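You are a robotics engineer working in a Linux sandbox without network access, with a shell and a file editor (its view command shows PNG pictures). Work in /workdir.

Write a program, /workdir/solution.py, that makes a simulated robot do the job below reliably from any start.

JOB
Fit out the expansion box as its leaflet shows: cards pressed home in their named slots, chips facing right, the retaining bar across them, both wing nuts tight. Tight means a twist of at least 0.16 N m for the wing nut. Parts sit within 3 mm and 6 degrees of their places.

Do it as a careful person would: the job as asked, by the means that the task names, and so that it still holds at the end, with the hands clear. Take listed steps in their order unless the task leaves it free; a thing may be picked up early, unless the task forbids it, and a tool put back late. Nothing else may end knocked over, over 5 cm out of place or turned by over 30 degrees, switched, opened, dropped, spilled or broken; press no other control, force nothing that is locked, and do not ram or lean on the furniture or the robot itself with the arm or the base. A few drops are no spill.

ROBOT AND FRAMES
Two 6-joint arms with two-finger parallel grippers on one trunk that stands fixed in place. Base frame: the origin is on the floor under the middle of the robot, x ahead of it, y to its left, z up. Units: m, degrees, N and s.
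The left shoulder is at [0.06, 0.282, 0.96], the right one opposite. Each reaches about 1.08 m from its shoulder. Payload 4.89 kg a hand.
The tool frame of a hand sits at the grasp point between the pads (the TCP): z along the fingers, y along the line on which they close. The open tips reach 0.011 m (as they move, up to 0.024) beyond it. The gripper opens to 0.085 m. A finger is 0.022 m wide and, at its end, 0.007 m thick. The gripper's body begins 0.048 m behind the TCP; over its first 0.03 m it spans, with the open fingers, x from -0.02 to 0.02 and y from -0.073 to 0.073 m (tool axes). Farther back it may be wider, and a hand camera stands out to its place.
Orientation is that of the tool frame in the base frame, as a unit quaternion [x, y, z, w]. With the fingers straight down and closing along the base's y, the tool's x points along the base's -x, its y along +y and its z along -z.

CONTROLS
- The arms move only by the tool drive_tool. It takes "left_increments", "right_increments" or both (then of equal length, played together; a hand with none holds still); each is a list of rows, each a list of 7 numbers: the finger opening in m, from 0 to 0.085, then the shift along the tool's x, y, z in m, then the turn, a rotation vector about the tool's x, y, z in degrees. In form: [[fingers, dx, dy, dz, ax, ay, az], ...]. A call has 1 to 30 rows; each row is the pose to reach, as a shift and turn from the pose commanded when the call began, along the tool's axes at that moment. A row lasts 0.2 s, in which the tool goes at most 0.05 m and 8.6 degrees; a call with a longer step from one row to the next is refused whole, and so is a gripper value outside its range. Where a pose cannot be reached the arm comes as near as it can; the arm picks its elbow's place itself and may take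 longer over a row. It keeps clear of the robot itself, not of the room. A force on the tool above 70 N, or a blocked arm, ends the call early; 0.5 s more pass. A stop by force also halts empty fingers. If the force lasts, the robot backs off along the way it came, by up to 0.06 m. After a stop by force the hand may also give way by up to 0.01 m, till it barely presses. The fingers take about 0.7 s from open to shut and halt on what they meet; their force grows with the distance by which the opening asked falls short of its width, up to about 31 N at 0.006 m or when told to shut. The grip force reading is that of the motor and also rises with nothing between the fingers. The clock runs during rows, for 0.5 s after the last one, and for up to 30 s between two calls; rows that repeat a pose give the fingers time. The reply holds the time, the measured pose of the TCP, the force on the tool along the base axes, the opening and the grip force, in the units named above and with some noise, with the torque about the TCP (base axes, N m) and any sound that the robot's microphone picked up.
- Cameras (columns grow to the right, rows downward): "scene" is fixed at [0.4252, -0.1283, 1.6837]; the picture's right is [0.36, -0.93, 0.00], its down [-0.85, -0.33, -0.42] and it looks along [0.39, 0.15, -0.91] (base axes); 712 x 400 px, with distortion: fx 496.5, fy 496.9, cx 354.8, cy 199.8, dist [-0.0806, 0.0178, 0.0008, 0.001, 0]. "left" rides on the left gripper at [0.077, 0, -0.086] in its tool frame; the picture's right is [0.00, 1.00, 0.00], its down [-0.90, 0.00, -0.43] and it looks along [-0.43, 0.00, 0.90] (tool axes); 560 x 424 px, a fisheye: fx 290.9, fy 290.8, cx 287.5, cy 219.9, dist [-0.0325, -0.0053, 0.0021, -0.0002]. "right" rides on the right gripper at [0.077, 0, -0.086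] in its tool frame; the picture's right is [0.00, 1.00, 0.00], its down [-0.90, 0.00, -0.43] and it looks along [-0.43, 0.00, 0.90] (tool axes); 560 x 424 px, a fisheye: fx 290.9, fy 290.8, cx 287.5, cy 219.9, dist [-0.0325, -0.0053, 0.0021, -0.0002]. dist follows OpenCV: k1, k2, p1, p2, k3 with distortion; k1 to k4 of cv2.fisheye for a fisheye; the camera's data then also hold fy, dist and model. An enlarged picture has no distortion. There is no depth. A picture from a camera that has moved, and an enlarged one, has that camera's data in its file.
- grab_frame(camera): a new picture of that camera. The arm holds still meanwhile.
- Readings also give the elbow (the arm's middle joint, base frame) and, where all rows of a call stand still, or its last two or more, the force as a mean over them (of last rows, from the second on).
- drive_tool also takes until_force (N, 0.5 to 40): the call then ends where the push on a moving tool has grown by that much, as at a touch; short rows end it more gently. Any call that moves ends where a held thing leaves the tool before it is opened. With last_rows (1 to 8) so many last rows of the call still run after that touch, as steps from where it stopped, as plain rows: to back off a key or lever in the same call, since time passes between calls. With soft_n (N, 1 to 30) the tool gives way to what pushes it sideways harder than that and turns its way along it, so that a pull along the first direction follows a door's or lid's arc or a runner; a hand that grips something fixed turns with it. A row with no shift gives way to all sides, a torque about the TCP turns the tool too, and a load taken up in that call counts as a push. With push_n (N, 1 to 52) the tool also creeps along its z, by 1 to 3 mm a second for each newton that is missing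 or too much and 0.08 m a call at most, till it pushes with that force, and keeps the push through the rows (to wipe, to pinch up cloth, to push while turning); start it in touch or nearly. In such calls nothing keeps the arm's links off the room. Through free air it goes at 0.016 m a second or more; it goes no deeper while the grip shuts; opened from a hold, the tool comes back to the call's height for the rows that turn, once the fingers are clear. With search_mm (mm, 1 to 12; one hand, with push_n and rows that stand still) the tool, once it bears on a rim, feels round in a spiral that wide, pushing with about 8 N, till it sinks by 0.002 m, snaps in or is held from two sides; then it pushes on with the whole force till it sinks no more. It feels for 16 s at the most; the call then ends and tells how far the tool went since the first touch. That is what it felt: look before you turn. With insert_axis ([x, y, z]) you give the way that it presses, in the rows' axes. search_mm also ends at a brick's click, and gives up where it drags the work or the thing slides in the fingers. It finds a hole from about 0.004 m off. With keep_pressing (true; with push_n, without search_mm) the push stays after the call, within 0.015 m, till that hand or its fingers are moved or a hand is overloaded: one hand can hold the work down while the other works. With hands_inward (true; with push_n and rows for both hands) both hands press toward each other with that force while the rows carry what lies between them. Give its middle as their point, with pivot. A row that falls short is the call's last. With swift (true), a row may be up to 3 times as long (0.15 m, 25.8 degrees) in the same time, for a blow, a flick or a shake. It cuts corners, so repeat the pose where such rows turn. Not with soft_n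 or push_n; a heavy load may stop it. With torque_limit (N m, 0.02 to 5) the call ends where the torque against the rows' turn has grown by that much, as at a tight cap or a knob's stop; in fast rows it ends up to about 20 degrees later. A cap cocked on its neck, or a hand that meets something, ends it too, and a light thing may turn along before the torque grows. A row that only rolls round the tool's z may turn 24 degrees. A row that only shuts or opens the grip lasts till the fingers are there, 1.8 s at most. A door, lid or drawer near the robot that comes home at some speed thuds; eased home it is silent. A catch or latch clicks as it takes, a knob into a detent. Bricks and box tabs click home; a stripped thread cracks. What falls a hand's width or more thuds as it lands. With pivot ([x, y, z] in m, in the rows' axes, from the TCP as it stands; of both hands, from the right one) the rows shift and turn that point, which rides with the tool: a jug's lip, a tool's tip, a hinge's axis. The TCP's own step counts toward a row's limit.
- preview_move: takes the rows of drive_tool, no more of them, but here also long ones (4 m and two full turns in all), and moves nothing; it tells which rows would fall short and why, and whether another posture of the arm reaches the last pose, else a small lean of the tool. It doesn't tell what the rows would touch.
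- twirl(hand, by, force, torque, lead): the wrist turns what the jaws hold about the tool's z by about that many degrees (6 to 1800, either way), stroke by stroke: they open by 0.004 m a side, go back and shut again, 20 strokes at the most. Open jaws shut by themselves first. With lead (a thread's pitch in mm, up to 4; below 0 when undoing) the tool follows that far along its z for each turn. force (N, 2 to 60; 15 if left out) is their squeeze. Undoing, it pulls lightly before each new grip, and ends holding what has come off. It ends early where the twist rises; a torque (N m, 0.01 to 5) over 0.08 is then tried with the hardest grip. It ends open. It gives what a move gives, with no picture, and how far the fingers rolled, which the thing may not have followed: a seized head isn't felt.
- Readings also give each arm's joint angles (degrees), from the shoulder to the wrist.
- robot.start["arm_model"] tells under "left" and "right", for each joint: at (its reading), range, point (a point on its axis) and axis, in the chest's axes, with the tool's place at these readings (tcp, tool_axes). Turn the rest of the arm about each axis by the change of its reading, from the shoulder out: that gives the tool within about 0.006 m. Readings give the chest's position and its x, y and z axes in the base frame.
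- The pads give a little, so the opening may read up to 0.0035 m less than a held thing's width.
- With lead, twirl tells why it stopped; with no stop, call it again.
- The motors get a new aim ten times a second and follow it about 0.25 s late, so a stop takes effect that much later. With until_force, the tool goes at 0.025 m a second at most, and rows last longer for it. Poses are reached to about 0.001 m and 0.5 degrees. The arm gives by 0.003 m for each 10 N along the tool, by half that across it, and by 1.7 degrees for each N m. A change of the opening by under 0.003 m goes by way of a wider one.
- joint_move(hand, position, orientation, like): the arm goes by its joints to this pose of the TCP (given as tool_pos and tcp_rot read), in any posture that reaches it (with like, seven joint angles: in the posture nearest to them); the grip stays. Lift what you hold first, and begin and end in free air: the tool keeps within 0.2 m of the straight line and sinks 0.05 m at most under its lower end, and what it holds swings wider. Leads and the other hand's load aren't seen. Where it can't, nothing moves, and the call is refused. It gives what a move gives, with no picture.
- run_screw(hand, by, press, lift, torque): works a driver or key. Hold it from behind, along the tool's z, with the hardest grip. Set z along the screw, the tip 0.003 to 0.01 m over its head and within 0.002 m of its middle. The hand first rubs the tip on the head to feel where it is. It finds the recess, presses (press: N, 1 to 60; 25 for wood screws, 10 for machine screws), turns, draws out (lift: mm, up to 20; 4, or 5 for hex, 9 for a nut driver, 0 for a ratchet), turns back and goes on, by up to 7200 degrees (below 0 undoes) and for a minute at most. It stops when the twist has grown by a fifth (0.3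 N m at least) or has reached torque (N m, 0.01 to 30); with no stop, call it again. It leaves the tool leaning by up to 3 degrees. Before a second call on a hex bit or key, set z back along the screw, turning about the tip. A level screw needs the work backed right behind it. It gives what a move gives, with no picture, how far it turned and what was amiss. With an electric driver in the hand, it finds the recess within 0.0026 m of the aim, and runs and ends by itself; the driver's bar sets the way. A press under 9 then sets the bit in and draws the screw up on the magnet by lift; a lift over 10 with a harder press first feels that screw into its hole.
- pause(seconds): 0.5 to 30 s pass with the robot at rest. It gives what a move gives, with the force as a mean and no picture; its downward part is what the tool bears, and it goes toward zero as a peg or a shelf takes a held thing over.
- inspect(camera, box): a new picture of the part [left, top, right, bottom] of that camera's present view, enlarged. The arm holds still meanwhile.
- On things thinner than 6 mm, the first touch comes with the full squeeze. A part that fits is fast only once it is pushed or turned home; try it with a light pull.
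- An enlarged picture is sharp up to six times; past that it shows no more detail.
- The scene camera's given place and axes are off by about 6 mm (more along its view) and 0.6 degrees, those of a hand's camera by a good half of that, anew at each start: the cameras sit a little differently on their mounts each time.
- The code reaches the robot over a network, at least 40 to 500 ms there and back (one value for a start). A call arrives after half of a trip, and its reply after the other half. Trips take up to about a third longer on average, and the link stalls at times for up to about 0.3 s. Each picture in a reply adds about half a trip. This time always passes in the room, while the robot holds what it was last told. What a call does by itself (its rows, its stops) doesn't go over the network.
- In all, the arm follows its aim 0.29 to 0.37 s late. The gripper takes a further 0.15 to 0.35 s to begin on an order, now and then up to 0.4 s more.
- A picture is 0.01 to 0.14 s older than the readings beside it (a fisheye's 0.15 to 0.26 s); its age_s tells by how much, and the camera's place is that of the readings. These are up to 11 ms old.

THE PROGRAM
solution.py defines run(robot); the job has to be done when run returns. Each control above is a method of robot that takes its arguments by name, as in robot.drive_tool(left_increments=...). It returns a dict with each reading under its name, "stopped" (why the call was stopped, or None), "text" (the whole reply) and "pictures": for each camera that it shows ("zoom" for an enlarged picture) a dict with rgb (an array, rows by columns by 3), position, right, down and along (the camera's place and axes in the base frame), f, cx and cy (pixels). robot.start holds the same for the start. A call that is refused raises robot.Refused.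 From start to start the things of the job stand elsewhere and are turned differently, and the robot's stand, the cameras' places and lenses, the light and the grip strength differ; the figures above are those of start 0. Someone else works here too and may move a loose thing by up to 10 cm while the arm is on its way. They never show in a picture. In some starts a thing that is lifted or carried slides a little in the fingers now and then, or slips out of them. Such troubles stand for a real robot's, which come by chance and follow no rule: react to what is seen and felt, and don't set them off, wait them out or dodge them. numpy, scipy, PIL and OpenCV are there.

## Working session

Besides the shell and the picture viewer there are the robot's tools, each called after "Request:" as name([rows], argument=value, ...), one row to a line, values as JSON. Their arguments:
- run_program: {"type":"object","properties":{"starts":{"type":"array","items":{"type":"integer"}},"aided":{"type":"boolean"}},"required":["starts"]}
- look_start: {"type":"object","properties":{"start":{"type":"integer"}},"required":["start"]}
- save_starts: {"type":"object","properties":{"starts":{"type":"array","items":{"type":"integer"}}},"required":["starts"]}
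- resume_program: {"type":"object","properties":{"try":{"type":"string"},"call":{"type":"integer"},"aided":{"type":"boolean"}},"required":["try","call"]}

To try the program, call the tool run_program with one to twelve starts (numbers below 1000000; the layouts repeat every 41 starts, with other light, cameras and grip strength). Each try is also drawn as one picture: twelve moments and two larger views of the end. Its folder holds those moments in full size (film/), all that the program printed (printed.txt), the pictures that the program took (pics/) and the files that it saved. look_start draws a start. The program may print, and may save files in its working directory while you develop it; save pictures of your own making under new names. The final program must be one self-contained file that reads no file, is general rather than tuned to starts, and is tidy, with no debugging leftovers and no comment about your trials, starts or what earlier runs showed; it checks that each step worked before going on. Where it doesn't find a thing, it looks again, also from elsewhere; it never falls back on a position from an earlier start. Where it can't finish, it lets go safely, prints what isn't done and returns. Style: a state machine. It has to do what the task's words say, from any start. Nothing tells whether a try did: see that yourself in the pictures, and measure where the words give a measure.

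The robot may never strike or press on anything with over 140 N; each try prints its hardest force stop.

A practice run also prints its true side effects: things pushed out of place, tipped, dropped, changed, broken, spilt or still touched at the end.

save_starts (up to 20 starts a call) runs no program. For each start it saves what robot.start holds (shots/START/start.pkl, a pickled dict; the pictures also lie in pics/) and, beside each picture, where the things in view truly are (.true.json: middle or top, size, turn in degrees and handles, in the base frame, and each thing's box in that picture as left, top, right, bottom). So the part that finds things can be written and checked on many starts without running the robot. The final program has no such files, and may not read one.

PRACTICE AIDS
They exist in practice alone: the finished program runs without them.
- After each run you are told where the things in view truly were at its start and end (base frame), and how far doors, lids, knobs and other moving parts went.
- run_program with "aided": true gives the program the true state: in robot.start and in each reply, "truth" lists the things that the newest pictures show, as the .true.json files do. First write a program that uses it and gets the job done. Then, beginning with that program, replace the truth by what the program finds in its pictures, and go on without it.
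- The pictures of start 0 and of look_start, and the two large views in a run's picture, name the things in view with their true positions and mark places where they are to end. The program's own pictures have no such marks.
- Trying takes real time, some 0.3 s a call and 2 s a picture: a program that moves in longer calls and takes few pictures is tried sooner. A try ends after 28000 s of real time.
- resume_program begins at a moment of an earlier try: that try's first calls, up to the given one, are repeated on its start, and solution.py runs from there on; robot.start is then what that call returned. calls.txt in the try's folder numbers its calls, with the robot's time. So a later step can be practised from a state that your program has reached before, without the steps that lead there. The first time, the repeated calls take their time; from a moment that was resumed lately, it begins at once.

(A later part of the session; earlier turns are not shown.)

```bash
cd /workdir/dev; cat src/f_find.py src/f_loose.py src/g_moves.py
```

```text
# --------------------------------------------------------------------------------- finding things

def places_at(points, yaws, rest=np.eye(4)):
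    """A pose, turned by each of the yaws and set at each of the points."""
    places = np.tile([level((0, 0, 0), yaw) @ rest for yaw in yaws], (len(points), 1, 1, 1))
    places[:, :, :3, 3] += np.reshape(points, (-1, 1, 3))
    return places.reshape(-1, 4, 4)


def seeds(view, colour, height, spacing, blockers=()):
    """Points at a height, spaced on a grid, where the view shows a colour."""
    rows, columns = np.nonzero(likeness(view.tints, colour, 0.6) > 0.55)
    points = view.at_height(np.c_[columns, rows], height)
    points = points[norm(points - view.eye, axis=1) < 0.9]
    points = points[np.unique(np.round(points[:, :2] / spacing) @ (1, 10000), return_index=True)[1]]
    return points[view.shows(points, blockers)] if len(points) else points


def hunt(view, model, places, spread, count=3):
    """Of many poses, the few that fit best and lie apart, each refined. Returns (misfit, pose), best first."""
    tolerance = 1.5 * spread[0]
    if len(model.spots):
        places = places[np.argsort(misfit(view, (), model.spots, places, tolerance))[:6000]]
    costs = misfit(view, model.edges[::len(model.edges) // 110 + 1], model.spots, places, tolerance)
    found = []
    while len(found) < count and len(places):
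        near = norm(places[:, :3, 3] - places[costs.argmin(), :3, 3], axis=1) < 0.02
        best, fits = narrow_down([(view, model.edges)], model.spots, places[near], spread, tolerance)
        found.append((fits[0], best[0]))
        places, costs = places[~near], costs[~near]
    return sorted(found, key=lambda option: option[0])


def hunt_box(view):
    points = seeds(view, GREEN, TABLE_HEIGHT + MAIN_BOARD, 0.006)
    places = places_at(points, range(0, 360, 5), pose((0.018, 0, -MAIN_BOARD)))
    return hunt(view, BOX, places, (0.004, 0.004, 0.004, 0, 0, 3))


def hunt_card(view, card, table, blockers):
    points = seeds(view, card.spots[0, 1], table + CARD_IN_HOLDER, 0.004, blockers)
    return hunt(view, card, places_at(points, range(0, 180, 6), pose((0.0045, 0, 0))), (0.003, 0.003, 0.001, 0, 0, 3))


def hunt_bar(view, bar, table, blockers):
    flanks = patch(WOOD, np.linspace(-0.12, 0.12, 9), (-0.02, 0.02), -BAR_THICKNESS)
    points = seeds(view, STEEL, table + BAR_ON_REST, 0.007, blockers)
    return hunt(view, replace(bar, spots=np.concatenate([bar.spots, flanks])), places_at(points, range(0, 180, 3)),
                (0.004, 0.004, 0.001, 0, 0, 1.5), 2)


def hunt_specks(view, table, blockers):
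    """Small steel things on the wood. Returns (misfit, pose) like the other hunts, but with no turn."""
    steel = np.uint8(likeness(view.tints, STEEL, 0.6) > 0.45)
    count, labels, _, middles = cv2.connectedComponentsWithStats(cv2.dilate(steel, np.ones((5, 5))))
    areas = np.bincount(labels[steel > 0], minlength=count)
    found = []
    for point, area in zip(view.at_height(middles[1:], table + HUB_HEIGHT), areas[1:]):
        area = area * (norm(point - view.eye) / view.lens["f"]) ** 2
        if 1e-5 < area < 5e-4 and norm(point - view.eye) < 0.8 and view.shows(point[None], blockers)[0]:
            wood = view.match(point + [0.026 * direction(yaw) for yaw in range(0, 360, 15)], WOOD, ())
            found.append((1 - wood.sum() / 24 * min(area / 6e-5, 1), pose(point - UP * HUB_HEIGHT)))
    return sorted(found, key=lambda option: option[0])[:4]


def hunt_nut(view, nut, point):
    grid = [point + (x, y, 0) for x, y in itertools.product(np.linspace(-0.018, 0.018, 19), repeat=2)]
    return hunt(view, nut, places_at(grid, range(0, 180, 10)), (0.0012, 0.0012, 0, 0, 0, 5), 1)


def triangulate(views):
    """Points in space for the corners that the first view shares with the others."""
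    greys = [cv2.cvtColor(view.lens["rgb"], cv2.COLOR_RGB2GRAY) for view in views]
    tracks = [cv2.goodFeaturesToTrack(greys[0], 2000, 0.005, 4)[:, 0]]
    rough = views[0].eye + 0.45 * views[0].rays(tracks[0])
    for view, grey in zip(views[1:], greys[1:]):
        tracks.append(cv2.calcOpticalFlowPyrLK(greys[0], grey, tracks[0], np.float32(view.pixels(rough)),
                                               winSize=(13, 13), maxLevel=2, flags=cv2.OPTFLOW_USE_INITIAL_FLOW)[0])
    rays = [view.rays(track) for view, track in zip(views, tracks)]
    across = [np.eye(3) - ray[:, :, None] * ray[:, None] for ray in rays]
    points = (inv(sum(across) + 1e-9 * np.eye(3)) @ sum(a @ view.eye for a, view in zip(across, views))[..., None])[..., 0]
    misses = np.max([norm(view.pixels(points) - track, axis=1) for view, track in zip(views, tracks)], axis=0)
    return points[(misses < 0.7) & views[0].shows(points)]


def find_leaflet(views, box):
    """The leaflet's pose (origin under its middle, z up, y away from the robot), its half width, and
    its top edge (how far back, how high); None if the views show no board that stands up."""
    points = triangulate(views) - box[:3, 3]
    points = points[(norm(points[:, :2], axis=1) < 0.48) & (points[:, 2] > 0.04) & (points[:, 2] < 0.5)]
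    if len(points) < 40:
        return None
    trios = points[np.random.default_rng(0).integers(len(points), size=(3, 1000))]
    normals = np.cross(trios[1] - trios[0], trios[2] - trios[0])
    normals /= norm(normals, axis=1, keepdims=True) + 1e-12
    near = (np.abs(((points[:, None] - trios[0]) * normals).sum(2)) < 0.008) & (np.abs(normals[:, 2]) < 0.7) \
        & (norm(normals, axis=1) > 0.5)
    board = points[near[:, near.sum(0).argmax()]]
    if len(board) < 40 or np.ptp(board[:, 2]) < 0.1:
        return None
    normal = np.linalg.svd(board - board.mean(0), full_matrices=False)[2][2]
    frame = level((0, 0, 0), heading(normal * np.sign(normal @ direction(heading(box[:3, 3])))) - 90)
    x, y, z = put(inv(frame), board).T
    slope, foot = np.polyfit(z, y, 1)
    left, right = np.sort(x)[[1, -2]]
    top = np.sort(z)[-2] + 0.012
    return pose(box[:3, 3]) @ frame @ pose(((left + right) / 2, foot, 0)), (right - left) / 2 + 0.015, slope * top, top


def find_back_edge(views, leaflet, blockers):
    """The middle of the table's back edge, as a pose with y away from the robot; None if it is not seen."""
    xs, ys = np.arange(-0.6, 0.6, 0.01), np.arange(0.02, 0.2, 0.002)
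    grid, marks = put(leaflet, patch(WOOD, xs, ys, 0)[:, 0]), []
    for view in views:
        warmth = view.tints[view.index(view.pixels(grid))] @ (1, 0, -1)
        for x, row in zip(xs, np.where(view.shows(grid, blockers), warmth, np.nan).reshape(len(xs), -1)):
            fall = np.nan_to_num(np.convolve(row, np.repeat((-1, 1), 8) / 8, "valid"))
            marks += [(x, ys[fall.argmax() + 8])] * int(fall.max() > 0.08)
    if len(marks) < 30:
        return None
    x, y = np.transpose(marks)
    slope, offset = max(itertools.product(np.linspace(-0.1, 0.1, 41), ys),
                        key=lambda line: np.exp(-((y - line[0] * x - line[1]) / 0.004) ** 2).sum())
    return leaflet @ level((0, offset, 0), np.degrees(slope))


def white_balance(views, box):
    """Gains that turn the cream of the box's ledge white."""
    ledge = put(box, patch(STEEL, (-0.108, -0.1, 0.1, 0.108), (-0.074, -0.068), RIM)[:, 0])
    cream = np.median(np.vstack([view.colours(view.pixels(ledge)[None])[0][view.shows(ledge)] for view in views]), 0)
    return np.float32(cream.mean() / cream)


def chip_side(views, place, blockers):
    """Above 0 where the chips of a card face its +x, below 0 where they face away: they make a face busy."""
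    votes = 0.0
    for view in views:
        eye = put(inv(place), view.eye) + 0.04 * UP
        face = put(place, [(np.sign(eye[0]) * 0.001, y, z) for y in np.linspace(-0.042, 0.042, 40)
                           for z in np.linspace(-0.06, -0.022, 20)])
        pixels, seen = view.pixels(face), view.shows(face, [(place, CARD_SOLIDS), *blockers])
        levels = np.where(seen, np.log(view.colours(pixels[None])[0].sum(1) + 10), np.nan).reshape(40, 20)
        steps = np.abs(np.r_[np.diff(levels, axis=0).ravel(), np.diff(levels, axis=1).ravel()])
        if abs(eye[0]) > 0.18 * norm(eye) and np.isfinite(steps).sum() > 300:
            edgy = max((view.edge_gaps.min(0)[view.index(pixels[seen])] < 1.5).mean(), 0.1)
            votes += np.sign(eye[0]) * (np.log(np.nanpercentile(steps, 75) / 0.11) + np.log(edgy / 0.23))
    return votes


# ------------------------------------------------------------------------- finding what has fallen

class Clue:
    """What a view says about where a part of some colour may be, given the things that are known.
    Of those, look-alikes may show that colour themselves."""

    def __init__(self, view, colour, things, lookalikes):
        self.view = view
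        rows, columns = np.mgrid[2:view.size[1]:4, 2:view.size[0]:4]
        rays = view.rays(np.c_[columns.ravel(), rows.ravel()])
        self.depth, lookalike = (
            cv2.resize(np.min([entry(put(inv(frame), view.eye), rays @ frame[:3, :3], solids)
                               for frame, solids in group], axis=0).reshape(rows.shape),
                       tuple(view.size), interpolation=cv2.INTER_NEAREST)
            for group in ([*view.hands, *things, *lookalikes], lookalikes))
        if colour == STEEL:
            sure = np.zeros(self.depth.shape, bool)
            likely = (likeness(view.tints, STEEL, 0.6) > 0.45) & (view.image.mean(2) > 0.55 * np.median(view.image))
        else:
            hue = np.divide(colour, norm(colour))
            strength = view.tints @ hue * (view.tints @ hue > 0.79 * norm(view.tints, axis=2))
            sure, likely = (cv2.morphologyEx(np.uint8(cv2.medianBlur(np.float32(strength), 5) > least), cv2.MORPH_CLOSE, np.ones((15, 15))) > 0
                            for least in (1.0 * norm(colour), max(0.4 * norm(colour), 1.75 * hue @ WOOD)))
        self.support = np.float32(np.where(sure | likely & (lookalike > self.depth), 1, np.where(likely, 0.1, -0.6)))

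    def blobs(self, area):
        """Where the colour shows on at least a tenth of an area: points on what is behind, the nearest in size first."""
        mask = cv2.morphologyEx(np.uint8((self.support == 1) & (self.depth > 0.17) & (self.depth < 0.8)),
                                cv2.MORPH_OPEN, np.ones((3, 3)))
        count, labels = cv2.connectedComponents(cv2.dilate(mask, np.ones((15, 15))))
        found = []
        for label in range(1, count):
            rows, columns = np.nonzero((labels == label) & (mask > 0))
            depth = np.percentile(self.depth[rows, columns], 20)
            share = len(rows) * (depth / self.view.lens["f"]) ** 2 / area
            if 0.1 < share < 3:
                ray = self.view.rays(np.array([[columns.mean(), rows.mean()]]))[0]
                found.append((abs(np.log(share / 0.7)), self.view.eye + depth * ray))
        return [point for _, point in sorted(found, key=lambda option: option[0])]

    def backing(self, points):
        """Up to 1 where points (in the camera's frame) show the colour, 0 where hidden, else below 0."""
        pixels = project(self.view.lens, points)
        index = self.view.index(pixels)
        return self.support[index] * (self.view.inside(pixels) & (norm(points, axis=-1) < self.depth[index] + 0.003))

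    def cover(self, grains, places):
        """For each of many poses, the solid angle that it accounts for, less that which speaks against it."""
        local = (inv(self.view.camera) @ places).astype(np.float32)
        points = np.float32(grains[:, 0]) @ local[:, :3, :3].transpose(0, 2, 1) + local[:, None, :3, 3]
        middles = points.mean(1, keepdims=True)
        sights = np.abs(middles @ local[:, :3, :3])[:, 0] / norm(middles, axis=2) ** 3
        return (self.backing(points) * (sights @ grains[:, 1].T)).sum(1)


def hunt_loose(clues, shape, point, reach):
    """Poses near a point, turned any way, that account for what the clues show; the best first."""
    generator = np.random.default_rng(0)
    size, back = shape.radius, pose(-shape.middle)
    points = point + generator.uniform(-reach, reach, (60000, 3))
    points = points[np.argsort(-sum(clue.backing(put(inv(clue.view.camera), points)) for clue in clues))[:1500]]
    places = np.tile(np.eye(4), (24000, 1, 1))
    places[:, :3, :3] = Rotation.random(len(places), random_state=0).as_matrix()
    places[:, :3, 3] = np.resize(points, (len(places), 3))
    edges = shape.loose.edges[::len(shape.loose.edges) // 110 + 1]

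    def worth(places, tolerance=None):
        total = sum(clue.cover(shape.grains, places @ back) * norm(point - clue.view.eye) ** 2 for clue in clues) / shape.area
        return total - sum(misfit(clue.view, edges, (), places @ back, tolerance) for clue in clues if tolerance)

    def apart(places, worths, count):
        marks, kept = 0.7 * size * places[:, :3, :3] + places[:, :3, 3:], []
        for k in np.argsort(-worths)[:2000]:
            if len(kept) < count and (np.abs(marks[kept] - marks[k]).max((1, 2)) > 0.12 * size).all():
                kept.append(k)
        return places[kept]

    places = apart(places, worth(places), 300)
    for step, (count, brood) in enumerate(((200, 16), (100, 20), (50, 30), (12, 40), (30, 40), (20, 50), (10, 70), (5, 90))):
        if step == 4:
            places = np.concatenate([places @ pose(turn=turn) for turn in 180 * np.vstack([np.zeros(3), np.eye(3)])])
        turn = (20, 14, 9, 6, 8, 5, 3, 1.5)[step]
        spread = np.repeat((np.radians(turn) * min(size, 0.04), turn), 3)
        young = np.concatenate([places, scatter(places, spread, brood * len(places), generator)])
        worths = worth(young, 0.003 if step >= 4 else None).reshape(-1, len(places))
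        places = apart(young[worths.argmax(0) * len(places) + np.arange(len(places))], worths.max(0), count)
    return places @ back


# -------------------------------------------------------------------------------- getting about

LEAST_SLACK = 0.008


class Workplace:
    """What stands where, and how the arms get about in it."""

    def __init__(self, robot):
        self.arms = [Arm(robot, name) for name in SIDES]
        self.arms[0].partner, self.arms[1].partner = self.arms[::-1]
        self.arm = self.arms[0]         # the one at work; the other is parked
        self.parts = parts_in_order()
        self.box = None
        self.wall = None                # origin on the table's back edge, x to the right along it
        self.backdrop = []              # pose and solids of the leaflet and the wall
        self.fence = np.zeros((0, 3))   # points on their fronts
        self.stands = []                # pose and solids of the card holder and the bar's rest

    @property
    def table(self):
        return TABLE_HEIGHT if self.box is None else self.box[2, 3]

    def standing(self, but=None):
        """Pose and solids of the box, the stands and the parts that lie somewhere."""
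        things = [] if self.box is None else [(self.box, BOX_SOLIDS), *self.stands]
        for part in self.parts:
            place = self.box @ part.seat if part.seated else part.pose
            if place is not None and part is not but and all(arm.load is not part for arm in self.arms):
                things.append((place, part.shape.solids))
        return things

    def obstacles(self, but=None):
        return np.concatenate([put(place, shell(solids)) for place, solids in self.standing(but)])

    def raised(self, tool, opening, cargo=()):
        """The pose, lifted until hand and cargo (points in the tool's frame) pass over everything low."""
        body = np.vstack([corners(hand_solids(opening)), *cargo])
        top = max([put(place, corners(solids))[:, 2].max() for place, solids in self.standing()],
                  default=self.table + 0.3)
        return shifted(tool, UP * max(0, top + (0.022 if len(cargo) else 0.012) - put(tool, body)[:, 2].min()))

    def within_reach(self, arm, tool, slack=0.03, room=0.035, cargo=()):
        """The pose, moved from or toward the shoulder until the arm can take it, clear of the fence."""
        step = 0.008 * direction(heading(tool[:3, 3] - arm.shoulder))
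        for _ in range(70):
            if not arm.posture(tool).folded:
                break
            tool = shifted(tool, step)
        for _ in range(70):
            free = clearance(arm.side, tool, arm.opening, self.fence)
            if len(cargo):
                free = min(free, distance(put(inv(tool), self.fence), [(cargo.min(0), cargo.max(0))]))
            if arm.posture(tool).slack >= slack and free >= room or arm.posture(shifted(tool, -step)).folded:
                break
            tool = shifted(tool, -step)
        return tool

    def travel(self, arm, goal, opening=None):
        """Up, across and down to a pose; the wrist turns the way that keeps it within its range."""
        cargo = arm.cargo()
        wide = max(arm.width, opening or 0)
        start, end = self.raised(arm.aim, wide, cargo), self.raised(goal, wide, cargo)
        before, after = arm.posture(start), arm.posture(end)
        yaw = (after.swing - after.roll) - (before.swing - before.roll)
        unwound = turned(end, end[:3, 3], -yaw * UP)
        way = []
        for share in np.linspace(0, 1, int(max(norm(end[:3, 3] - start[:3, 3]) / 0.035, abs(yaw) / 7.5)) + 2):
            tool = between(start, unwound, share)
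            tool = self.raised(turned(tool, tool[:3, 3], share * yaw * UP), wide, cargo)
            way.append(self.within_reach(arm, tool, cargo=cargo))
        start, end = (self.within_reach(arm, tool, LEAST_SLACK / 2, 0) for tool in (start, end))
        if opening is not None:
            if norm(start - arm.aim) > 0.005:
                arm.move(start, rest=0)
            arm.opening = opening
        arm.move(start, *way, end, goal)

    def park(self, arm):
        """Out of the other arm's way, with the camera on the box."""
        middle = np.array([1.0, 0, 0]) if self.box is None else self.box[:3, 3]
        points = [arm.shoulder + 0.44 * direction(swing * arm.side) + 0.16 * UP for swing in range(0, 121, 15)]
        point = next(point for point in points if norm((point - middle)[:2]) > 0.42
                     and arm.side * (heading(point) - heading(middle)) > 25)
        place = tool_pose(point, heading(middle - point), 25)
        if norm(place - arm.aim) > 0.03:
            self.travel(arm, place, None if arm.load else WIDE_OPEN)

    def use(self, arm):
        if arm is not self.arm:
            self.park(self.arm)
            self.arm = arm
        return arm

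    def nearest_arm(self, point):
        return min(self.arms, key=lambda arm: norm(point - arm.shoulder) - 0.12 * (arm is self.arm))

    def look_at(self, arm, point, away, turn=0.0, lean=0, aside=0.0):
        """Aims a hand's camera at a point from so far away, as nearly as reach and room allow."""
        yaw = heading(point - arm.shoulder) + turn
        for lean in range(lean, lean - 45, -4):
            back = np.radians(lean + 18)
            eye = point + away * (np.cos(back) * UP - np.sin(back) * direction(yaw)) + aside * direction(yaw + 90)
            tool = tool_pose(eye, yaw, lean) @ pose(-CAMERA_MOUNT[:3, 3])
            if not arm.posture(tool).folded and (eye - arm.shoulder) @ direction(yaw) > 0.25:
                break
        self.travel(arm, self.within_reach(arm, self.raised(tool, WIDE_OPEN, arm.cargo())),
                    None if arm.load else WIDE_OPEN)
```

```bash
cd /workdir/dev; cat src/h_looks.py src/i_plans.py
```

```text
# -------------------------------------------------------------------------------------- looking

CALIBRATION_VIEWS = ((0.26, 0, 0), (0.25, 70, 0), (0.27, 45, 25), (0.27, -45, 25), (0.25, -70, 0), (0.2, 0, -12))
BOX_RIM = corners([block(0.115, (-0.08, 0.063), RIM * np.ones(2))])


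class Lookout(Workplace):
    """Finds and measures things with the hands' cameras."""

    def blockers(self, but=None):
        """Whatever may hide something from a camera, apart from the hands. The box comes first."""
        loads = [(arm.tool @ arm.held, arm.load.shape.solids) for arm in self.arms if arm.load and arm.load is not but]
        return [*self.standing(but), *self.backdrop, *loads]

    def box_near(self, point):
        """The box's pose, if a look at a point shows it."""
        arm = self.use(self.nearest_arm(point))
        self.look_at(arm, point, 0.5, lean=10)
        return next((place for cost, place in hunt_box(arm.whole_view()) if cost < 0.48), None)

    def leaflet_views(self, arm, away):
        """Three pictures side by side of what is behind the box, the middle one first."""
        point = self.box[:3, 3] + 0.12 * UP + 0.1 * direction(heading(self.box[:3, 3]))
        views = []
        for aside in (-0.06, 0, 0.06):
            self.look_at(arm, point, away, lean=30, aside=aside)
            views.append(arm.whole_view())
        return [views[1], views[0], views[2]]

    def fence_off(self, views):
        """Measures the leaflet and the wall, which is taken to begin at the table's back edge."""
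        found = find_leaflet(views, self.box)
        if found is None:
            raise Trouble("the leaflet is not to be seen")
        leaflet, half, back, top = found
        steps = [block(half, (back * share, back + 0.035), (0, top * (share + 0.25))) for share in (0, 0.25, 0.5, 0.75)]
        self.wall = find_back_edge(views, leaflet, [(leaflet, steps)])
        if self.wall is None:
            self.wall = leaflet @ pose((0, back + 0.035, 0))
        self.backdrop = [(leaflet, steps), (self.wall, [block(2, (0, 2), 1)])]
        front = [(x, back * s, top * s) for x in np.linspace(-half, half, 15) for s in np.linspace(0, 1, 11)]
        rear = [(x, 0, z) for x in np.linspace(-0.8, 0.8, 65) for z in np.linspace(0.01, 0.6, 24)]
        self.fence = np.vstack([put(leaflet, front), put(self.wall, rear)])

    def calibrate(self, arm):
        """Takes an arm into use; the first time, measures its camera's seat and colours on the box."""
        self.use(arm)
        if not arm.calibrated:
            views = []
            for away, turn, lean in CALIBRATION_VIEWS:
                self.look_at(arm, put(self.box, UP * RIM), away, turn, lean)
                views.append(arm.view(put(self.box, BOX_RIM)))
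            self.box = calibrate_camera(views, self.box, self.blockers()[1:])
            arm.balance, arm.calibrated = arm.balance * white_balance(views, self.box), True
        return arm

    def measure_box(self, arm):
        """Measures the box anew. Returns whether it still stands where it stood."""
        before = self.box
        for away in (None, 0.25, 0.4):
            if away:
                self.look_at(arm, put(self.box, UP * RIM), away)
            guesses = [place for _, place in hunt_box(arm.whole_view())[:1]] if away else [self.box]
            for guess in guesses:
                guess = level((*guess[:2, 3], self.table), heading(guess[:3, 0]))
                place, share = locate([arm.view(put(guess, BOX_RIM))], BOX, guess, (0.006, 0.006, 0.0003, 0, 0, 2),
                                      self.blockers()[1:])
                if share > BOX.trust:
                    self.box = place
                    return not away and norm((place - before)[:3, 3]) < 0.005
        raise Trouble("the box is not to be seen")

    def measure(self, arm, part, guess, spread, more_views=()):
        """The part's pose, if the camera shows it near a guess."""
        view = arm.view(put(guess, corners(part.shape.solids)), max(0.01, *spread[:3]))
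        for views, trust in [([*more_views, view], 0.85)] * len(more_views) + [([view], 1)]:
            place, share = locate(views, part.model, guess, spread, self.blockers(part))
            if share > trust * part.model.trust:
                return place

    def side_views(self, points):
        """The parked hand's view of points near the box, set right by the box in the same picture."""
        if norm((points.mean(0) - self.box[:3, 3])) > 0.25:
            return []
        view = self.arm.partner.view(np.vstack([put(self.box, BOX_RIM), points]))
        place, share = locate([view], BOX, self.box, (0.012, 0.012, 0.012, 0.4, 0.4, 0.4), self.blockers()[1:])
        view.tool = self.box @ inv(place) @ view.tool
        return [view] if share > BOX.trust else []

    def measure_held(self, arm):
        """Measures how the part sits in the fingers. A card shows its tilt only to the other hand's camera."""
        part = arm.load
        arm.come_to_rest()
        more_views = self.side_views(put(arm.tool, arm.cargo())) if part.shape is not NUT else []
        for wider in (1, 2.5):
            seen = self.measure(arm, part, arm.tool @ arm.held, np.multiply(part.shape.play, wider), more_views)
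            if seen is not None:
                arm.held = inv(arm.tool) @ seen
                return
        raise Trouble(f"the {part.name} is not to be seen in the {arm.name} hand")

    def search_points(self, part):
        """Where to look for a part: where it or its like were last seen, then along the table."""
        last = [p.pose if p is part else p.origin for p in (part, *self.parts[::-1]) if p.shape is part.shape]
        points = [place[:3, 3] for place in last if place is not None][:1]
        along = self.wall[:3, 0] * (1 if part.shape is CARD else -1)
        points += [self.box[:3, 3] + step * along for step in (0.27, -0.27, 0, 0.42, -0.42)]
        return [np.r_[point[:2], self.table + 0.02] for point in points]

    def seen_in_box(self, arm, part, height):
        """The pose of a card or the bar, if it is in its place or within a height over it."""
        self.look_at(arm, put(self.box, part.seat[:3, 3]), 0.2)
        self.measure_box(arm)
        guess = shifted(self.box @ part.seat, UP * height / 2)
        if part.shape is BAR:
            return self.measure(arm, part, guess, (height / 4, height / 4, height, 200 * height, 300 * height, 1))
        views = [arm.view(put(guess, corners(CARD_SOLIDS)), 0.02), self.face_view(arm, guess, 0.1)]
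        spread = (0.002, 0.001 + height / 6, 0.002 + height / 2, 250 * height, 1 + 60 * height, 1)
        return self.read_card(arm, part, guess, spread, views)

    def search(self, part):
        """Looks for a part from one place after another; any likely sight of it gets a closer look."""
        seat = put(self.box, part.seat[:3, 3])
        if part.pose is not None and part.shape is not NUT and norm((part.pose[:3, 3] - seat)[:2]) < 0.03:
            place = self.seen_in_box(self.calibrate(self.nearest_arm(seat)), part, part.shape.entry + 0.004)
            if place is not None:
                return place
        for point in self.search_points(part):
            arm = self.calibrate(self.nearest_arm(point))
            self.look_at(arm, point, 0.35)
            view = arm.view([point], 0.2)
            screens = [(self.box, [block(0.115, (-0.08, 0.063), (0, STUD_TOP + 0.02))]), *self.backdrop]
            if part.shape is NUT:
                options, examine = hunt_specks(view, self.table, screens), self.examine_nut
            elif part.shape is BAR:
                options, examine = hunt_bar(view, part.model, self.table, screens), self.examine_bar
            else:
                options, examine = hunt_card(view, part.model, self.table, screens)[:2], self.examine_card
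            for cost, guess in options:
                place = examine(self.calibrate(self.nearest_arm(guess[:3, 3])), part, guess) if cost < 0.55 else None
                if place is not None:
                    return place
        raise Trouble(f"the {part.name} is not to be found")

    def face_view(self, arm, place, aside):
        """A view of an upright card from so far off its plane, on the arm's side of it if above 0."""
        toward = place[:3, 0] @ direction(heading(arm.shoulder - place[:3, 3]))
        self.look_at(arm, put(place, (np.copysign(1, toward) * aside - 0.06 * toward, 0, 0)), 0.2)
        return arm.view(put(place, corners(CARD_SOLIDS)), 0.02)

    def examine_card(self, arm, card, guess):
        view = self.face_view(arm, guess, 0.08)
        options = [place for _, place in hunt_card(view, card.model, self.table, self.backdrop)]
        guess = next((place for place in options if norm((place - guess)[:3, 3]) < 0.04), guess)
        return self.read_card(arm, card, guess, (0.005, 0.006, 0.002, 3, 3, 4), [view])

    def read_card(self, arm, card, guess, spread, views):
        """The pose of an upright card, chips toward +x, or None. Adds views until it is clear where the chips are."""
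        blockers = self.blockers(card)
        for aside in (None, -0.08, 0.14, -0.14):
            if aside:
                views.append(self.face_view(arm, guess, aside))
            place, share = locate(views, card.model, guess, spread, blockers)
            if share < card.model.trust:
                return None
            side = chip_side(views, place, blockers)
            if abs(side) > 0.5:
                return place @ level((0, 0, 0), 0 if side > 0 else 180)

    def examine_bar(self, arm, bar, guess):
        self.look_at(arm, guess[:3, 3], 0.25)
        return self.measure(arm, bar, guess, (0.012, 0.006, 0.002, 1, 2, 3))

    def examine_nut(self, arm, nut, guess):
        self.look_at(arm, guess[:3, 3], 0.22)
        view = arm.view([guess[:3, 3]], 0.035)
        for _, place in hunt_nut(view, nut.model, guess[:3, 3]):
            place, share = locate([view], nut.model, place, (0.002, 0.002, 0.0005, 0, 0, 6))
            if share > nut.model.trust:
                return place


# ------------------------------------------------------------------------------ choosing grasps

class Planner(Lookout):
    """Weighs the ways to take a part up and to set it in."""

    def ease(self, arm, tools, opening, low):
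        """Up to about 1: how well an arm stands at all these poses, clear of low points; None if it cannot."""
        postures = [arm.posture(tool) for tool in tools]
        slack, roll = min(p.slack for p in postures), max(abs(p.roll) for p in postures)
        if slack < LEAST_SLACK or roll > ROLL_RANGE or any(p.folded or p.locked for p in postures):
            return None
        room = min(clearance(arm.side, tool, opening, self.fence) for tool in tools)
        gap = min(min(clearance(arm.side, tool, opening, low),
                      put(tool, corners(hand_solids(opening)))[:, 2].min() - self.table + 0.002) for tool in tools)
        if room < 0.012 or gap < 0.0005:
            return None
        return min(slack / 0.04, 1) * 0.6 + min(room / 0.05, 1) * 0.4 + min(gap / 0.004, 1) * 0.4 - roll / 1000

    def best_seat(self, arm, part, held, width, low):
        """(ease, pose) of the best way to set in a part as it is held, or None."""
        shape, options = part.shape, []
        cargo = put(held, corners(shape.solids))
        for yaw in shape.turns:
            seat = self.box @ part.seat @ level((0, 0, 0), yaw)
            tools = [seat @ level(UP * shape.release, turn) @ inv(held) for turn in shape.sweep]
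            rolls = [arm.posture(tool).roll for tool in tools]
            ease = self.ease(arm, [*tools, self.raised(tools[0], width, cargo)], width + 0.006, low)
            if ease is not None and np.ptp(rolls) < 180:
                options.append((ease, seat))
        return max(options, key=lambda option: option[0], default=None)

    def choose_grasp(self, part):
        """The arm and grasp that serve best at both ends; else the best for taking the part up."""
        low, best = self.obstacles(but=part), (-np.inf, None, None)
        for grasp in sorted(part.shape.grasps, key=lambda g: g.cost):
            tool = part.pose @ grasp.tool
            for arm in self.arms:
                cost = grasp.cost + 0.15 * (arm is not self.arm) + 0.5 * sum(
                    norm(turn_of(inv(grasp.tool) @ failed.tool)) < 20 for failed in part.failed)
                if 1.4 - cost <= best[0]:
                    continue
                ease = self.ease(arm, [tool, shifted(tool, UP * part.shape.lift)], grasp.opening, low)
                if ease is None or ease - cost <= best[0]:
                    continue
                seat = self.best_seat(arm, part, inv(grasp.tool), grasp.width, low)
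                score = (min(ease, seat[0]) if seat else ease - 3) - cost
                if score > best[0]:
                    best = (score, arm, grasp)
        if best[1] is None:
            raise Trouble(f"no hand can grasp the {part.name}")
        return best[1:]

    def spinners(self, arm, point):
        """(ease, arm, pose) of ways to set the tool on a stud, leaning only if reach asks for it."""
        low, options = np.zeros((0, 3)), []
        for lean in (0, 3, 6, 9):
            tool = tool_pose(point + UP * 0.015 * np.radians(lean), heading(point - arm.shoulder), lean,
                             tip_depth(STRADDLE))
            for turn in (0, 45, -45):
                middle = tool @ level((0, 0, 0), turn - arm.posture(tool).roll)
                tools = [shifted(middle, UP * 0.02) @ level((0, 0, 0), roll)
                         for roll in np.linspace(-STROKE, STROKE, 7)]
                ease = self.ease(arm, tools, AROUND, low)
                if ease is not None:
                    options.append((ease - lean / 30 + 0.15 * (arm is self.arm), arm, middle))
        return options
```

```bash
cd /workdir/dev; cat src/j_job.py; cat z_dev.py
```

```text
# -------------------------------------------------------------------------------------- the job

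TIGHT = 0.24            # N m, measured at rest; the job asks for 0.16
STRADDLE = 0.015        # opening with which the pads clear the hub and push the wings
AROUND = 0.044          # opening with which they pass round the wings
STROKE = 104.0          # how far the wrist turns to each side of its middle
WING_PLAY = 28.0        # how far the wings lag behind the fingers that push them
NUDGES = [(0, 0), (0, 0), (0, 1), (0, -1), (1, 0), (-1, 0)]    # ways to shift the aim after so many misses
IN_PLACE = 0.0028
TRIES = 12


class Job(Planner):
    """The state machine. Each state is a method that returns the next one, or None at the end."""

    def __init__(self, robot):
        super().__init__(robot)
        self.first_views = [View(arm, arm.lens) for arm in self.arms]
        self.part = self.parts[0]
        self.tries = 0

    def run(self):
        state = self.find_box
        while state:
            try:
                state = state()
            except Trouble as trouble:
                print(trouble)
                state = self.recover

    def find_box(self):
        sightings = sorted((option for view in self.first_views for option in hunt_box(view)[:1]),
                           key=lambda option: option[0])
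        points = [place[:3, 3] for _, place in sightings] + [0.75 * direction(yaw) for yaw in (0, 40, -40)]
        self.arm = self.nearest_arm(points[0])
        self.park(self.arm.partner)
        for point in points:
            self.box = self.box_near(np.r_[point[:2], TABLE_HEIGHT + RIM])
            if self.box is not None:
                return self.survey
        raise Trouble("the box is not to be found")

    def survey(self):
        self.park(self.arm.partner)
        views = self.leaflet_views(self.arm, 0.55 - 0.04 * (self.tries % 3))
        self.fence_off(views)
        for arm in (self.arm, self.arm.partner):
            if norm(self.box[:3, 3] - arm.shoulder) < 1.0:
                self.calibrate(arm)
        self.fence_off(views)
        return self.find_part

    def next_part(self):
        self.part.seated, self.part.done, self.tries = True, True, 0
        print(f"the {self.part.name} is in place")
        self.part = next((part for part in self.parts if not part.done), None)
        return self.find_part if self.part else self.finish

    def find_part(self):
        part = self.part
        part.pose = self.search(part)
        if part.shape is not NUT and self.offset() <= IN_PLACE:
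            return self.next_part
        if part.origin is None:
            part.origin = part.pose
            self.stands += [(part.pose, part.shape.stand)] if len(part.shape.stand) else []
        return self.pick

    def take(self, arm, grasp):
        """Closes in on the part, looks at it once more and grips it."""
        part = self.part
        self.travel(arm, shifted(part.pose @ grasp.tool, UP * 0.04), grasp.opening)
        seen = self.measure(arm, part, part.pose, (0.004, 0.004, 0.0005, 0.3, 0.5, 6 if part.shape is NUT else 2))
        if seen is None:
            raise Trouble(f"the {part.name} is not where it was")
        part.pose = seen
        over = shifted(part.pose @ grasp.tool, UP * 0.025)
        arm.settle(over, UP * tip_depth(grasp.opening))
        part.failed.append(grasp)
        if not arm.feel(-UP * 0.025):
            raise Trouble(f"the fingers met something on the way to the {part.name}")
        arm.grip(0)
        if abs(arm.width - grasp.width) > 0.003:
            arm.grip(grasp.opening)
            raise Trouble(f"the fingers did not close on the {part.name}")
        part.failed.pop()
        arm.load, arm.held = part, inv(grasp.tool)

    def pick(self):
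        arm, grasp = self.choose_grasp(self.part)
        self.take(self.calibrate(arm), grasp)
        if self.part.shape is CARD and self.offset() < 0.015 and self.part.misses % 3:
            return self.press_card
        arm.shift(UP * 0.024, step=0.008, rest=0)
        arm.shift(UP * (self.part.shape.lift - 0.024), step=0.025, rest=0)
        return self.carry

    def hand_over(self):
        """The other hand takes the card by its side, so that this one can take a new grip."""
        arm, card = self.arm, self.part
        helper = arm.partner
        toward = -45 * helper.side
        places = [level((0.63, 0.1 * arm.side, 1.12), toward + turn) for turn in (90, -90)]
        self.travel(arm, min((place @ inv(arm.held) for place in places), key=lambda t: abs(arm.posture(t).roll)))
        self.measure_held(arm)
        card.pose = arm.tool @ arm.held
        edge = -np.sign(card.pose[:3, 1] @ direction(toward))
        vice = card.pose @ tool_pose((0, 0.055 * edge, -0.05), -90 * edge, 90, 0.004)
        self.travel(helper, vice @ pose((0, 0, -0.1)), 0.035)
        helper.come_to_rest()
        if not helper.feel(vice[:3, 3] - helper.aim[:3, 3], step=0.005):
            raise Trouble(f"the {helper.name} hand met something on the way to the {card.name}")
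        helper.grip(0)
        helper.load, helper.held = card, inv(helper.tool) @ card.pose
        self.let_go(arm)
        return self.take_back

    def take_back(self):
        arm, card = self.arm, self.part
        helper, low = arm.partner, self.obstacles()
        seats = [(self.best_seat(arm, card, inv(grasp.tool), grasp.width, low), grasp) for grasp in card.shape.grasps]
        options = [(seat[0] - grasp.cost, grasp) for seat, grasp in seats if seat]
        if not options:
            raise Trouble(f"the {arm.name} hand does not reach the slot of the {card.name}")
        self.take(arm, max(options, key=lambda option: option[0])[1])
        helper.load = None
        helper.grip(0.035)
        helper.move(helper.aim @ pose((0, 0, -0.1)), step=0.02, rest=0)
        self.park(helper)
        return self.carry

    def carry(self):
        """Brings the part to just over its place, measuring both the box and the part as it is held."""
        arm, part = self.arm, self.part
        option = self.best_seat(arm, part, arm.held, arm.width, self.obstacles())
        if option is None:
            return self.hand_over if part.shape is CARD else self.give_up
        nudge = np.multiply(NUDGES[part.misses % len(NUDGES)], 0.0009)
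        seat = pose((*nudge, 0)) @ inv(self.box) @ option[1]
        over = shifted(self.box @ seat @ inv(arm.held), UP * (part.shape.entry + 0.02))
        self.travel(arm, self.raised(over, arm.width, arm.cargo()))
        if not self.measure_box(arm):
            raise Trouble("the box has moved")
        for _ in range(4):
            planned = arm.cargo()
            self.measure_held(arm)
            tool = shifted(self.box @ seat @ inv(arm.held), UP * (part.shape.entry + 0.005))
            nose = put(arm.held, UP * part.shape.solids[:, 0, 2].min())
            steady = np.abs(arm.cargo() - planned).max() < 0.0012
            near = norm(put(tool, nose) - put(arm.tool, nose)) < 0.003
            if not near:
                arm.move(shifted(tool, UP * (arm.aim[2, 3] - tool[2, 3])), tool, step=0.015, rest=1)
            arm.settle(tool, nose)
            if near and steady:
                break
        return {CARD: self.press_card, BAR: self.lower_bar, NUT: self.start_nut}[part.shape]

    def height_left(self):
        """How far the held part still is above its place."""
        return (self.arm.tool @ self.arm.held - self.box @ self.part.seat)[2, 3]

    def missed(self, reason):
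        self.part.misses += 1
        return Trouble(f"the {self.part.name} {reason}")

    def let_go(self, arm, extra=0.008):
        arm.load, place = None, arm.tool @ arm.held
        arm.grip(arm.width + extra)
        arm.shift(UP * 0.04, step=0.015)
        return place

    def press_card(self):
        arm, card = self.arm, self.part
        arm.heard = ""
        arm.feel(UP * (0.013 - self.height_left()), force=10)
        if self.height_left() > 0.03:
            raise self.missed("missed its guides")
        for force in (12, 12 + 4 * min(card.misses, 3)):
            arm.shift(-UP * (self.height_left() + 0.012), step=0.003, rest=1, until_force=force)
            if arm.heard:
                break
        if self.height_left() > 0.005 and not arm.heard:
            raise self.missed("does not go home")
        card.pose = self.let_go(arm)
        return self.check_seat

    def lower_bar(self):
        arm, bar = self.arm, self.part
        arm.feel(UP * (0.001 - self.height_left()), step=0.003)
        arm.shift(UP * 0.001, rest=1)
        self.measure_held(arm)
        ends = put(arm.tool @ arm.held, [(x, 0, 0) for x in POST_X])[:, 2] - self.table - BAR_HOME
        if ends.max() > BAR.entry - 0.004:
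            raise self.missed("missed a stud")
        bar.pose = self.let_go(arm)
        return self.check_seat

    def offset(self):
        """How far any corner of the part, as last seen, is from where it belongs."""
        part = self.part
        points = corners(part.shape.solids[:2])
        return min(norm(put(part.pose, points) - put(self.box @ part.seat @ level((0, 0, 0), yaw), points), axis=1).max()
                   for yaw in part.shape.turns)

    def check_seat(self):
        seen = self.seen_in_box(self.arm, self.part, 0.008)
        if seen is not None:
            self.part.pose = seen
        if seen is None or self.offset() > IN_PLACE:
            raise self.missed("does not sit in its place")
        return self.next_part

    def start_nut(self):
        """Turns the nut onto its thread, and makes sure with a light pull before letting go."""
        arm, nut = self.arm, self.part
        arm.shift(-UP * 0.012, step=0.002, rest=0, until_force=2.5)
        arm.shift(-UP * 0.0012, rest=1)
        axis = (arm.tool @ arm.held)[:3, 3]
        arm.move(*(turned(arm.aim, axis, UP * yaw) for yaw in np.linspace(0, NUT.sweep[-1], 13)[1:]))
        arm.shift(UP * 0.004, step=0.002, rest=3)
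        if arm.force[2] > -1.5:
            raise self.missed("did not take its thread")
        arm.shift(-UP * 0.003, rest=1)
        nut.pose = self.let_go(arm)
        nut.seated = True
        return self.run_nut_down

    def run_nut_down(self):
        """Pushes the wings round, half a turn at a stroke, until the nut bears and then is tight."""
        nut = self.part
        point = put(self.box, nut.seat[:3, 3]) + UP * 0.003
        options = [option for arm in self.arms for option in self.spinners(arm, point)]
        if not options:
            raise Trouble(f"no hand reaches the {nut.name}")
        arm = self.calibrate(max(options, key=lambda option: option[0])[1])
        self.look_at(arm, point, 0.18)
        self.measure_box(arm)
        point = put(self.box, nut.seat[:3, 3]) + UP * 0.003
        seen = self.measure(arm, nut, level(point, heading(nut.pose[:3, 0])), (0.0015, 0.0015, 0.005, 0, 0, 90))
        if seen is None or norm((seen[:3, 3] - point)[:2]) > 0.003:
            nut.seated = False
            raise Trouble(f"the {nut.name} is not on its stud")
        nut.pose = seen
        middle = max(self.spinners(arm, point), key=lambda option: option[0])[2]
        wings = heading(middle[:3, 0]) - heading(seen[:3, 0])
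        roll = (wings + STROKE) % 180 - STROKE
        target = middle @ level((0, 0, 0), roll)
        self.travel(arm, shifted(target, UP * 0.03), AROUND)
        arm.settle(shifted(target, UP * 0.03), UP * tip_depth(STRADDLE))
        if not arm.feel(-UP * 0.03):
            raise Trouble(f"the fingers met the {nut.name}")
        for _ in range(20):
            arm.grip(STRADDLE)
            if arm.width > STRADDLE + 0.004:
                raise Trouble(f"the fingers are askew on the {nut.name}")
            tight = arm.roll(STROKE - roll, torque_limit=0.12) and self.tighten(arm)
            arm.grip(AROUND)
            if tight:
                arm.shift(UP * 0.04)
                return self.next_part
            reached = turn_of(inv(middle) @ arm.aim)[2]
            roll = (reached - WING_PLAY + STROKE + 2) % 180 - STROKE - 2
            arm.roll(roll - reached, middle @ level((0, 0, 0), roll))
        raise Trouble(f"the {nut.name} does not come tight")

    def twist(self, arm):
        """The twist that the fingers put on the nut, once it has come to rest."""
        readings = []
        for seconds in (1.5, 0.5, 0.5, 0.5, 0.5):
            arm.wait(seconds)
            readings.append(-arm.moment @ arm.tool[:3, 2])
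            if np.mean(readings) < TIGHT - 0.04:
                break
        return np.mean(readings)

    def tighten(self, arm):
        """Turns on in small steps while the nut bears. Returns whether it is tight."""
        for attempt in range(12):
            twist = self.twist(arm)
            if twist >= TIGHT:
                print(f"the {self.part.name} is tight at {twist:.2f} N m")
                return True
            step = np.clip((TIGHT - twist) * 80, 4, 12)
            if twist < 0.05 and attempt > 2 or arm.posture(arm.aim).roll + step > ROLL_RANGE:
                break
            arm.drive([arm.aim @ level((0, 0, 0), step * share) for share in (0.25, 0.5, 0.75, 1)])
        return False

    def recover(self):
        self.tries += 1
        for arm in self.arms:
            arm.wait()
            if arm.load and arm.width < 0.001:
                arm.load.pose, arm.load = arm.tool @ arm.held, None
                arm.grip(0.02)
        if self.tries > TRIES or self.part is None:
            return self.give_up if self.tries < TRIES + 4 else None
        if self.box is None:
            return self.find_box
        if not any(arm.calibrated for arm in self.arms):
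            return self.survey
        if self.arm.load:
            return self.carry
        if self.arm.partner.load:
            return self.take_back
        return self.run_nut_down if self.part.seated else self.find_part

    def give_up(self):
        """Puts down what is still in a hand, as near as can be to where it came from."""
        for arm in self.arms:
            if arm.load:
                self.use(arm)
                back = self.raised(arm.load.origin @ inv(arm.held), arm.width, arm.cargo())
                self.travel(arm, self.within_reach(arm, back, LEAST_SLACK, 0.012))
                arm.feel(-UP * (put(arm.aim, arm.cargo())[:, 2].min() - self.table + 0.005))
                self.let_go(arm)
        return self.finish

    def finish(self):
        for arm in self.arms:
            self.park(arm)


def run(robot):
    job = Job(robot)
    job.run()
    left = [part.name for part in job.parts if not part.done]
    print("not done: " + ", ".join(left) if left else "the expansion box is fitted out")


# ================= dev: logging only
import pickle, traceback, time, sys, zlib
np.set_printoptions(precision=1, suppress=True, linewidth=200, floatmode='fixed')
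LOG=[]; FITS=[]; TR={'now':[]}; CLOCK=[0,0]; JOB=[None]; VERBOSE=False; STOP=None; SKIP=()
DEV=open('dev.txt','w')
def say(*a): print(f'{CLOCK[0]:.0f}s c{CLOCK[1]}',*a,file=DEV,flush=True)
P=print
def print(*a,**k):
    if k: P(*a,**k)
    else: say(*a)
class Spy:
    def __init__(s,r): s.r=r; s.start=r.start; s.Refused=r.Refused; s.take(r.start)
    def take(s,rep):
        CLOCK[0]=rep.get('time_s',CLOCK[0])
        if rep.get('truth') is not None: TR['now']=rep['truth']
        if rep.get('stopped') and 'as much as was asked' not in rep['stopped'] and 'amount asked' not in rep['stopped']: say('stopped:',rep['stopped'])
        for l in rep['text'].splitlines():
            if 'short by' in l or 'out of reach' in l: say(l,rep['left_joint angles'],rep['right_joint angles'])
            if l.startswith('heard') and l.strip() not in('heard: snap','heard: pop'): say(l)
    def __getattr__(s,n):
        def f(**k):
            CLOCK[1]+=1; rep=getattr(s.r,n)(**k); s.take(rep); return rep
        return f
def chain():
    return [f.name for f in traceback.extract_stack() if f.name not in('<module>','run','_vinit','chain','_locate','<listcomp>','<genexpr>')][-6:]
_vi=View.__init__
def _vinit(self,arm,picture):
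    _vi(self,arm,picture); j=JOB[0]; self.n=len(LOG); self.truth=TR['now']
    LOG.append(dict(tag=chain(),part=j and j.part and j.part.name,hand=arm.name,pic=dict(picture),tool=arm.tool,width=arm.width,truth=TR['now'],clock=list(CLOCK),
        held=arm.held if arm.load else None,hands=self.hands,mount=arm.mount,balance=arm.balance,box=j and j.box,backdrop=j and j.backdrop))
View.__init__=_vinit
def who(model):
    if model is BOX: return 'expansion box',None
    for p in JOB[0].parts:
        if p.model is model: return ('wing nut' if p.shape is NUT else p.name),p.shape
    return '?',None
def versus(name,shape,place,truth):
    ts=[t for t in truth if t['name']==name]
    if not ts: return ''
    c=put(place,{None:(0,-.0085,.06),CARD:(0,0,-.043),BAR:(0,0,-.004),NUT:(0,0,.0083)}[shape])
    t=min(ts,key=lambda t:norm(c-t['centre'])); dy=(heading(place[:3,0])-t['yaw']+90)%180-90
    return f"err {(c-t['centre'])*1000} yaw {dy:.1f} tilt {np.degrees(np.arccos(np.clip(place[2,2],-1,1))):.1f}/{t['tilt']}", norm(c-t['centre'])>.0016 or abs(dy)>(4 if shape is NUT else 1.6)
_loc=locate
def _locate(views,model,guess,spread,blockers=()):
    place,share=_loc(views,model,guess,spread,blockers); name,shape=who(model); ch=chain()
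    FITS.append(dict(views=[v.n for v in views],name=name,guess=guess,spread=spread,blockers=blockers,place=place,share=share,tag=ch,tools=[v.tool for v in views],mount=views[0].arm.mount))
    if 'calibrate_camera' in ch: return place,share
    v=versus(name,shape,place,views[-1].truth); d=inv(guess)@place
    if VERBOSE or share<model.trust+.04*(len(views)==1) or v and v[1] and 'side_views' not in ch or norm(d[:3,3])>.004 and 'measure_held' in ch:
        say(f'fit{len(FITS)-1} v{views[-1].n}','/'.join(ch[-3:]),views[0].arm.name,name,f'share {share:.2f}','moved',d[:3,3]*1000,turn_of(d),v and v[0])
    return place,share
locate=_locate
NOTURN=False; DROP=None
class DJob(Job):
    def run_nut_down(self):
        return self.next_part if NOTURN else Job.run_nut_down(self)
    def gallery(self,part):
        name='wing nut' if part.shape is NUT else part.name
        near=np.r_[part.pose[:2,3],.78]; arm=self.calibrate(self.nearest_arm(near)); self.look_at(arm,near,.35); arm.view([near],.2)
        ts=[t for t in TR['now'] if t['name']==name]
        if not ts: return say('LYING nowhere')
        t=min(ts,key=lambda t:norm((near-t['centre'])[:2])); say('LYING',len(LOG)-1,t); c=np.array(t['centre'])
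        for aside,lean in ((0,0),(.09,0),(-.09,0),(0,-30)):
            self.look_at(arm,c,.24,lean=lean,aside=aside); arm.view([c],{CARD:.09,BAR:.14,NUT:.035}[part.shape])
    def carry(self):
        arm,part=self.arm,self.part
        if DROP and DROP(part) and not getattr(part,'dropped',0):
            part.dropped=1; rng=np.random.default_rng(int(abs(self.box[0,3]*1e6)+len(LOG)))
            o=self.best_seat(arm,part,arm.held,arm.width,self.obstacles()); seat=o[1] if o else self.box@part.seat
            goal=self.raised(seat@inv(arm.held),arm.width,arm.cargo()); rows=[]
            old=arm.drive; arm.drive=lambda tools,**k: rows.extend(tools)
            self.travel(arm,goal); del arm.drive
            k=int(rng.uniform(0,1)*len(rows)); arm.drive(rows[:k+1]); arm.opening=arm.width+.006; arm.drive([arm.aim]); part.pose=arm.tool@arm.held; arm.load=None
            raise Trouble('DROPPED on purpose')
        return Job.carry(self)
    def search(self,part):
        try: return Job.search(self,part)
        except Trouble:
            if GALLERY and part.pose is not None: self.gallery(part); part.pose=None; part.done=True; self.tries=0; self.part=next((p for p in self.parts if not p.done),None); say('SKIPPED',part.name)
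            raise
GALLERY=False
def run(robot):
    job=DJob(Spy(robot)); JOB[0]=job; state=job.find_box; t0=time.time(); n=0
    for p in job.parts:
        if p.name in SKIP: p.done=True
    job.part=next(p for p in job.parts if not p.done)
    try:
        while state:
            if VERBOSE or state.__name__ not in('find_part','pick','carry','press_card','lower_bar','check_seat','next_part','start_nut','run_nut_down','recover'): say(state.__name__,job.part and job.part.name,job.arm.name)
            if STOP and STOP(job,state): break
            try: state=state()
            except Trouble as t: say('TROUBLE',state.__name__,t); n+=1; state=job.recover
    except Exception as e: traceback.print_exc(file=DEV); DEV.flush(); P('CRASH',repr(e))
    finally:
        P(n,'troubles; left:',[p.name for p in job.parts if not p.done],CLOCK,len(LOG),'views',f'{time.time()-t0:.0f}s real')
        pickle.dump((LOG,FITS),open('log.pkl','wb'))
```

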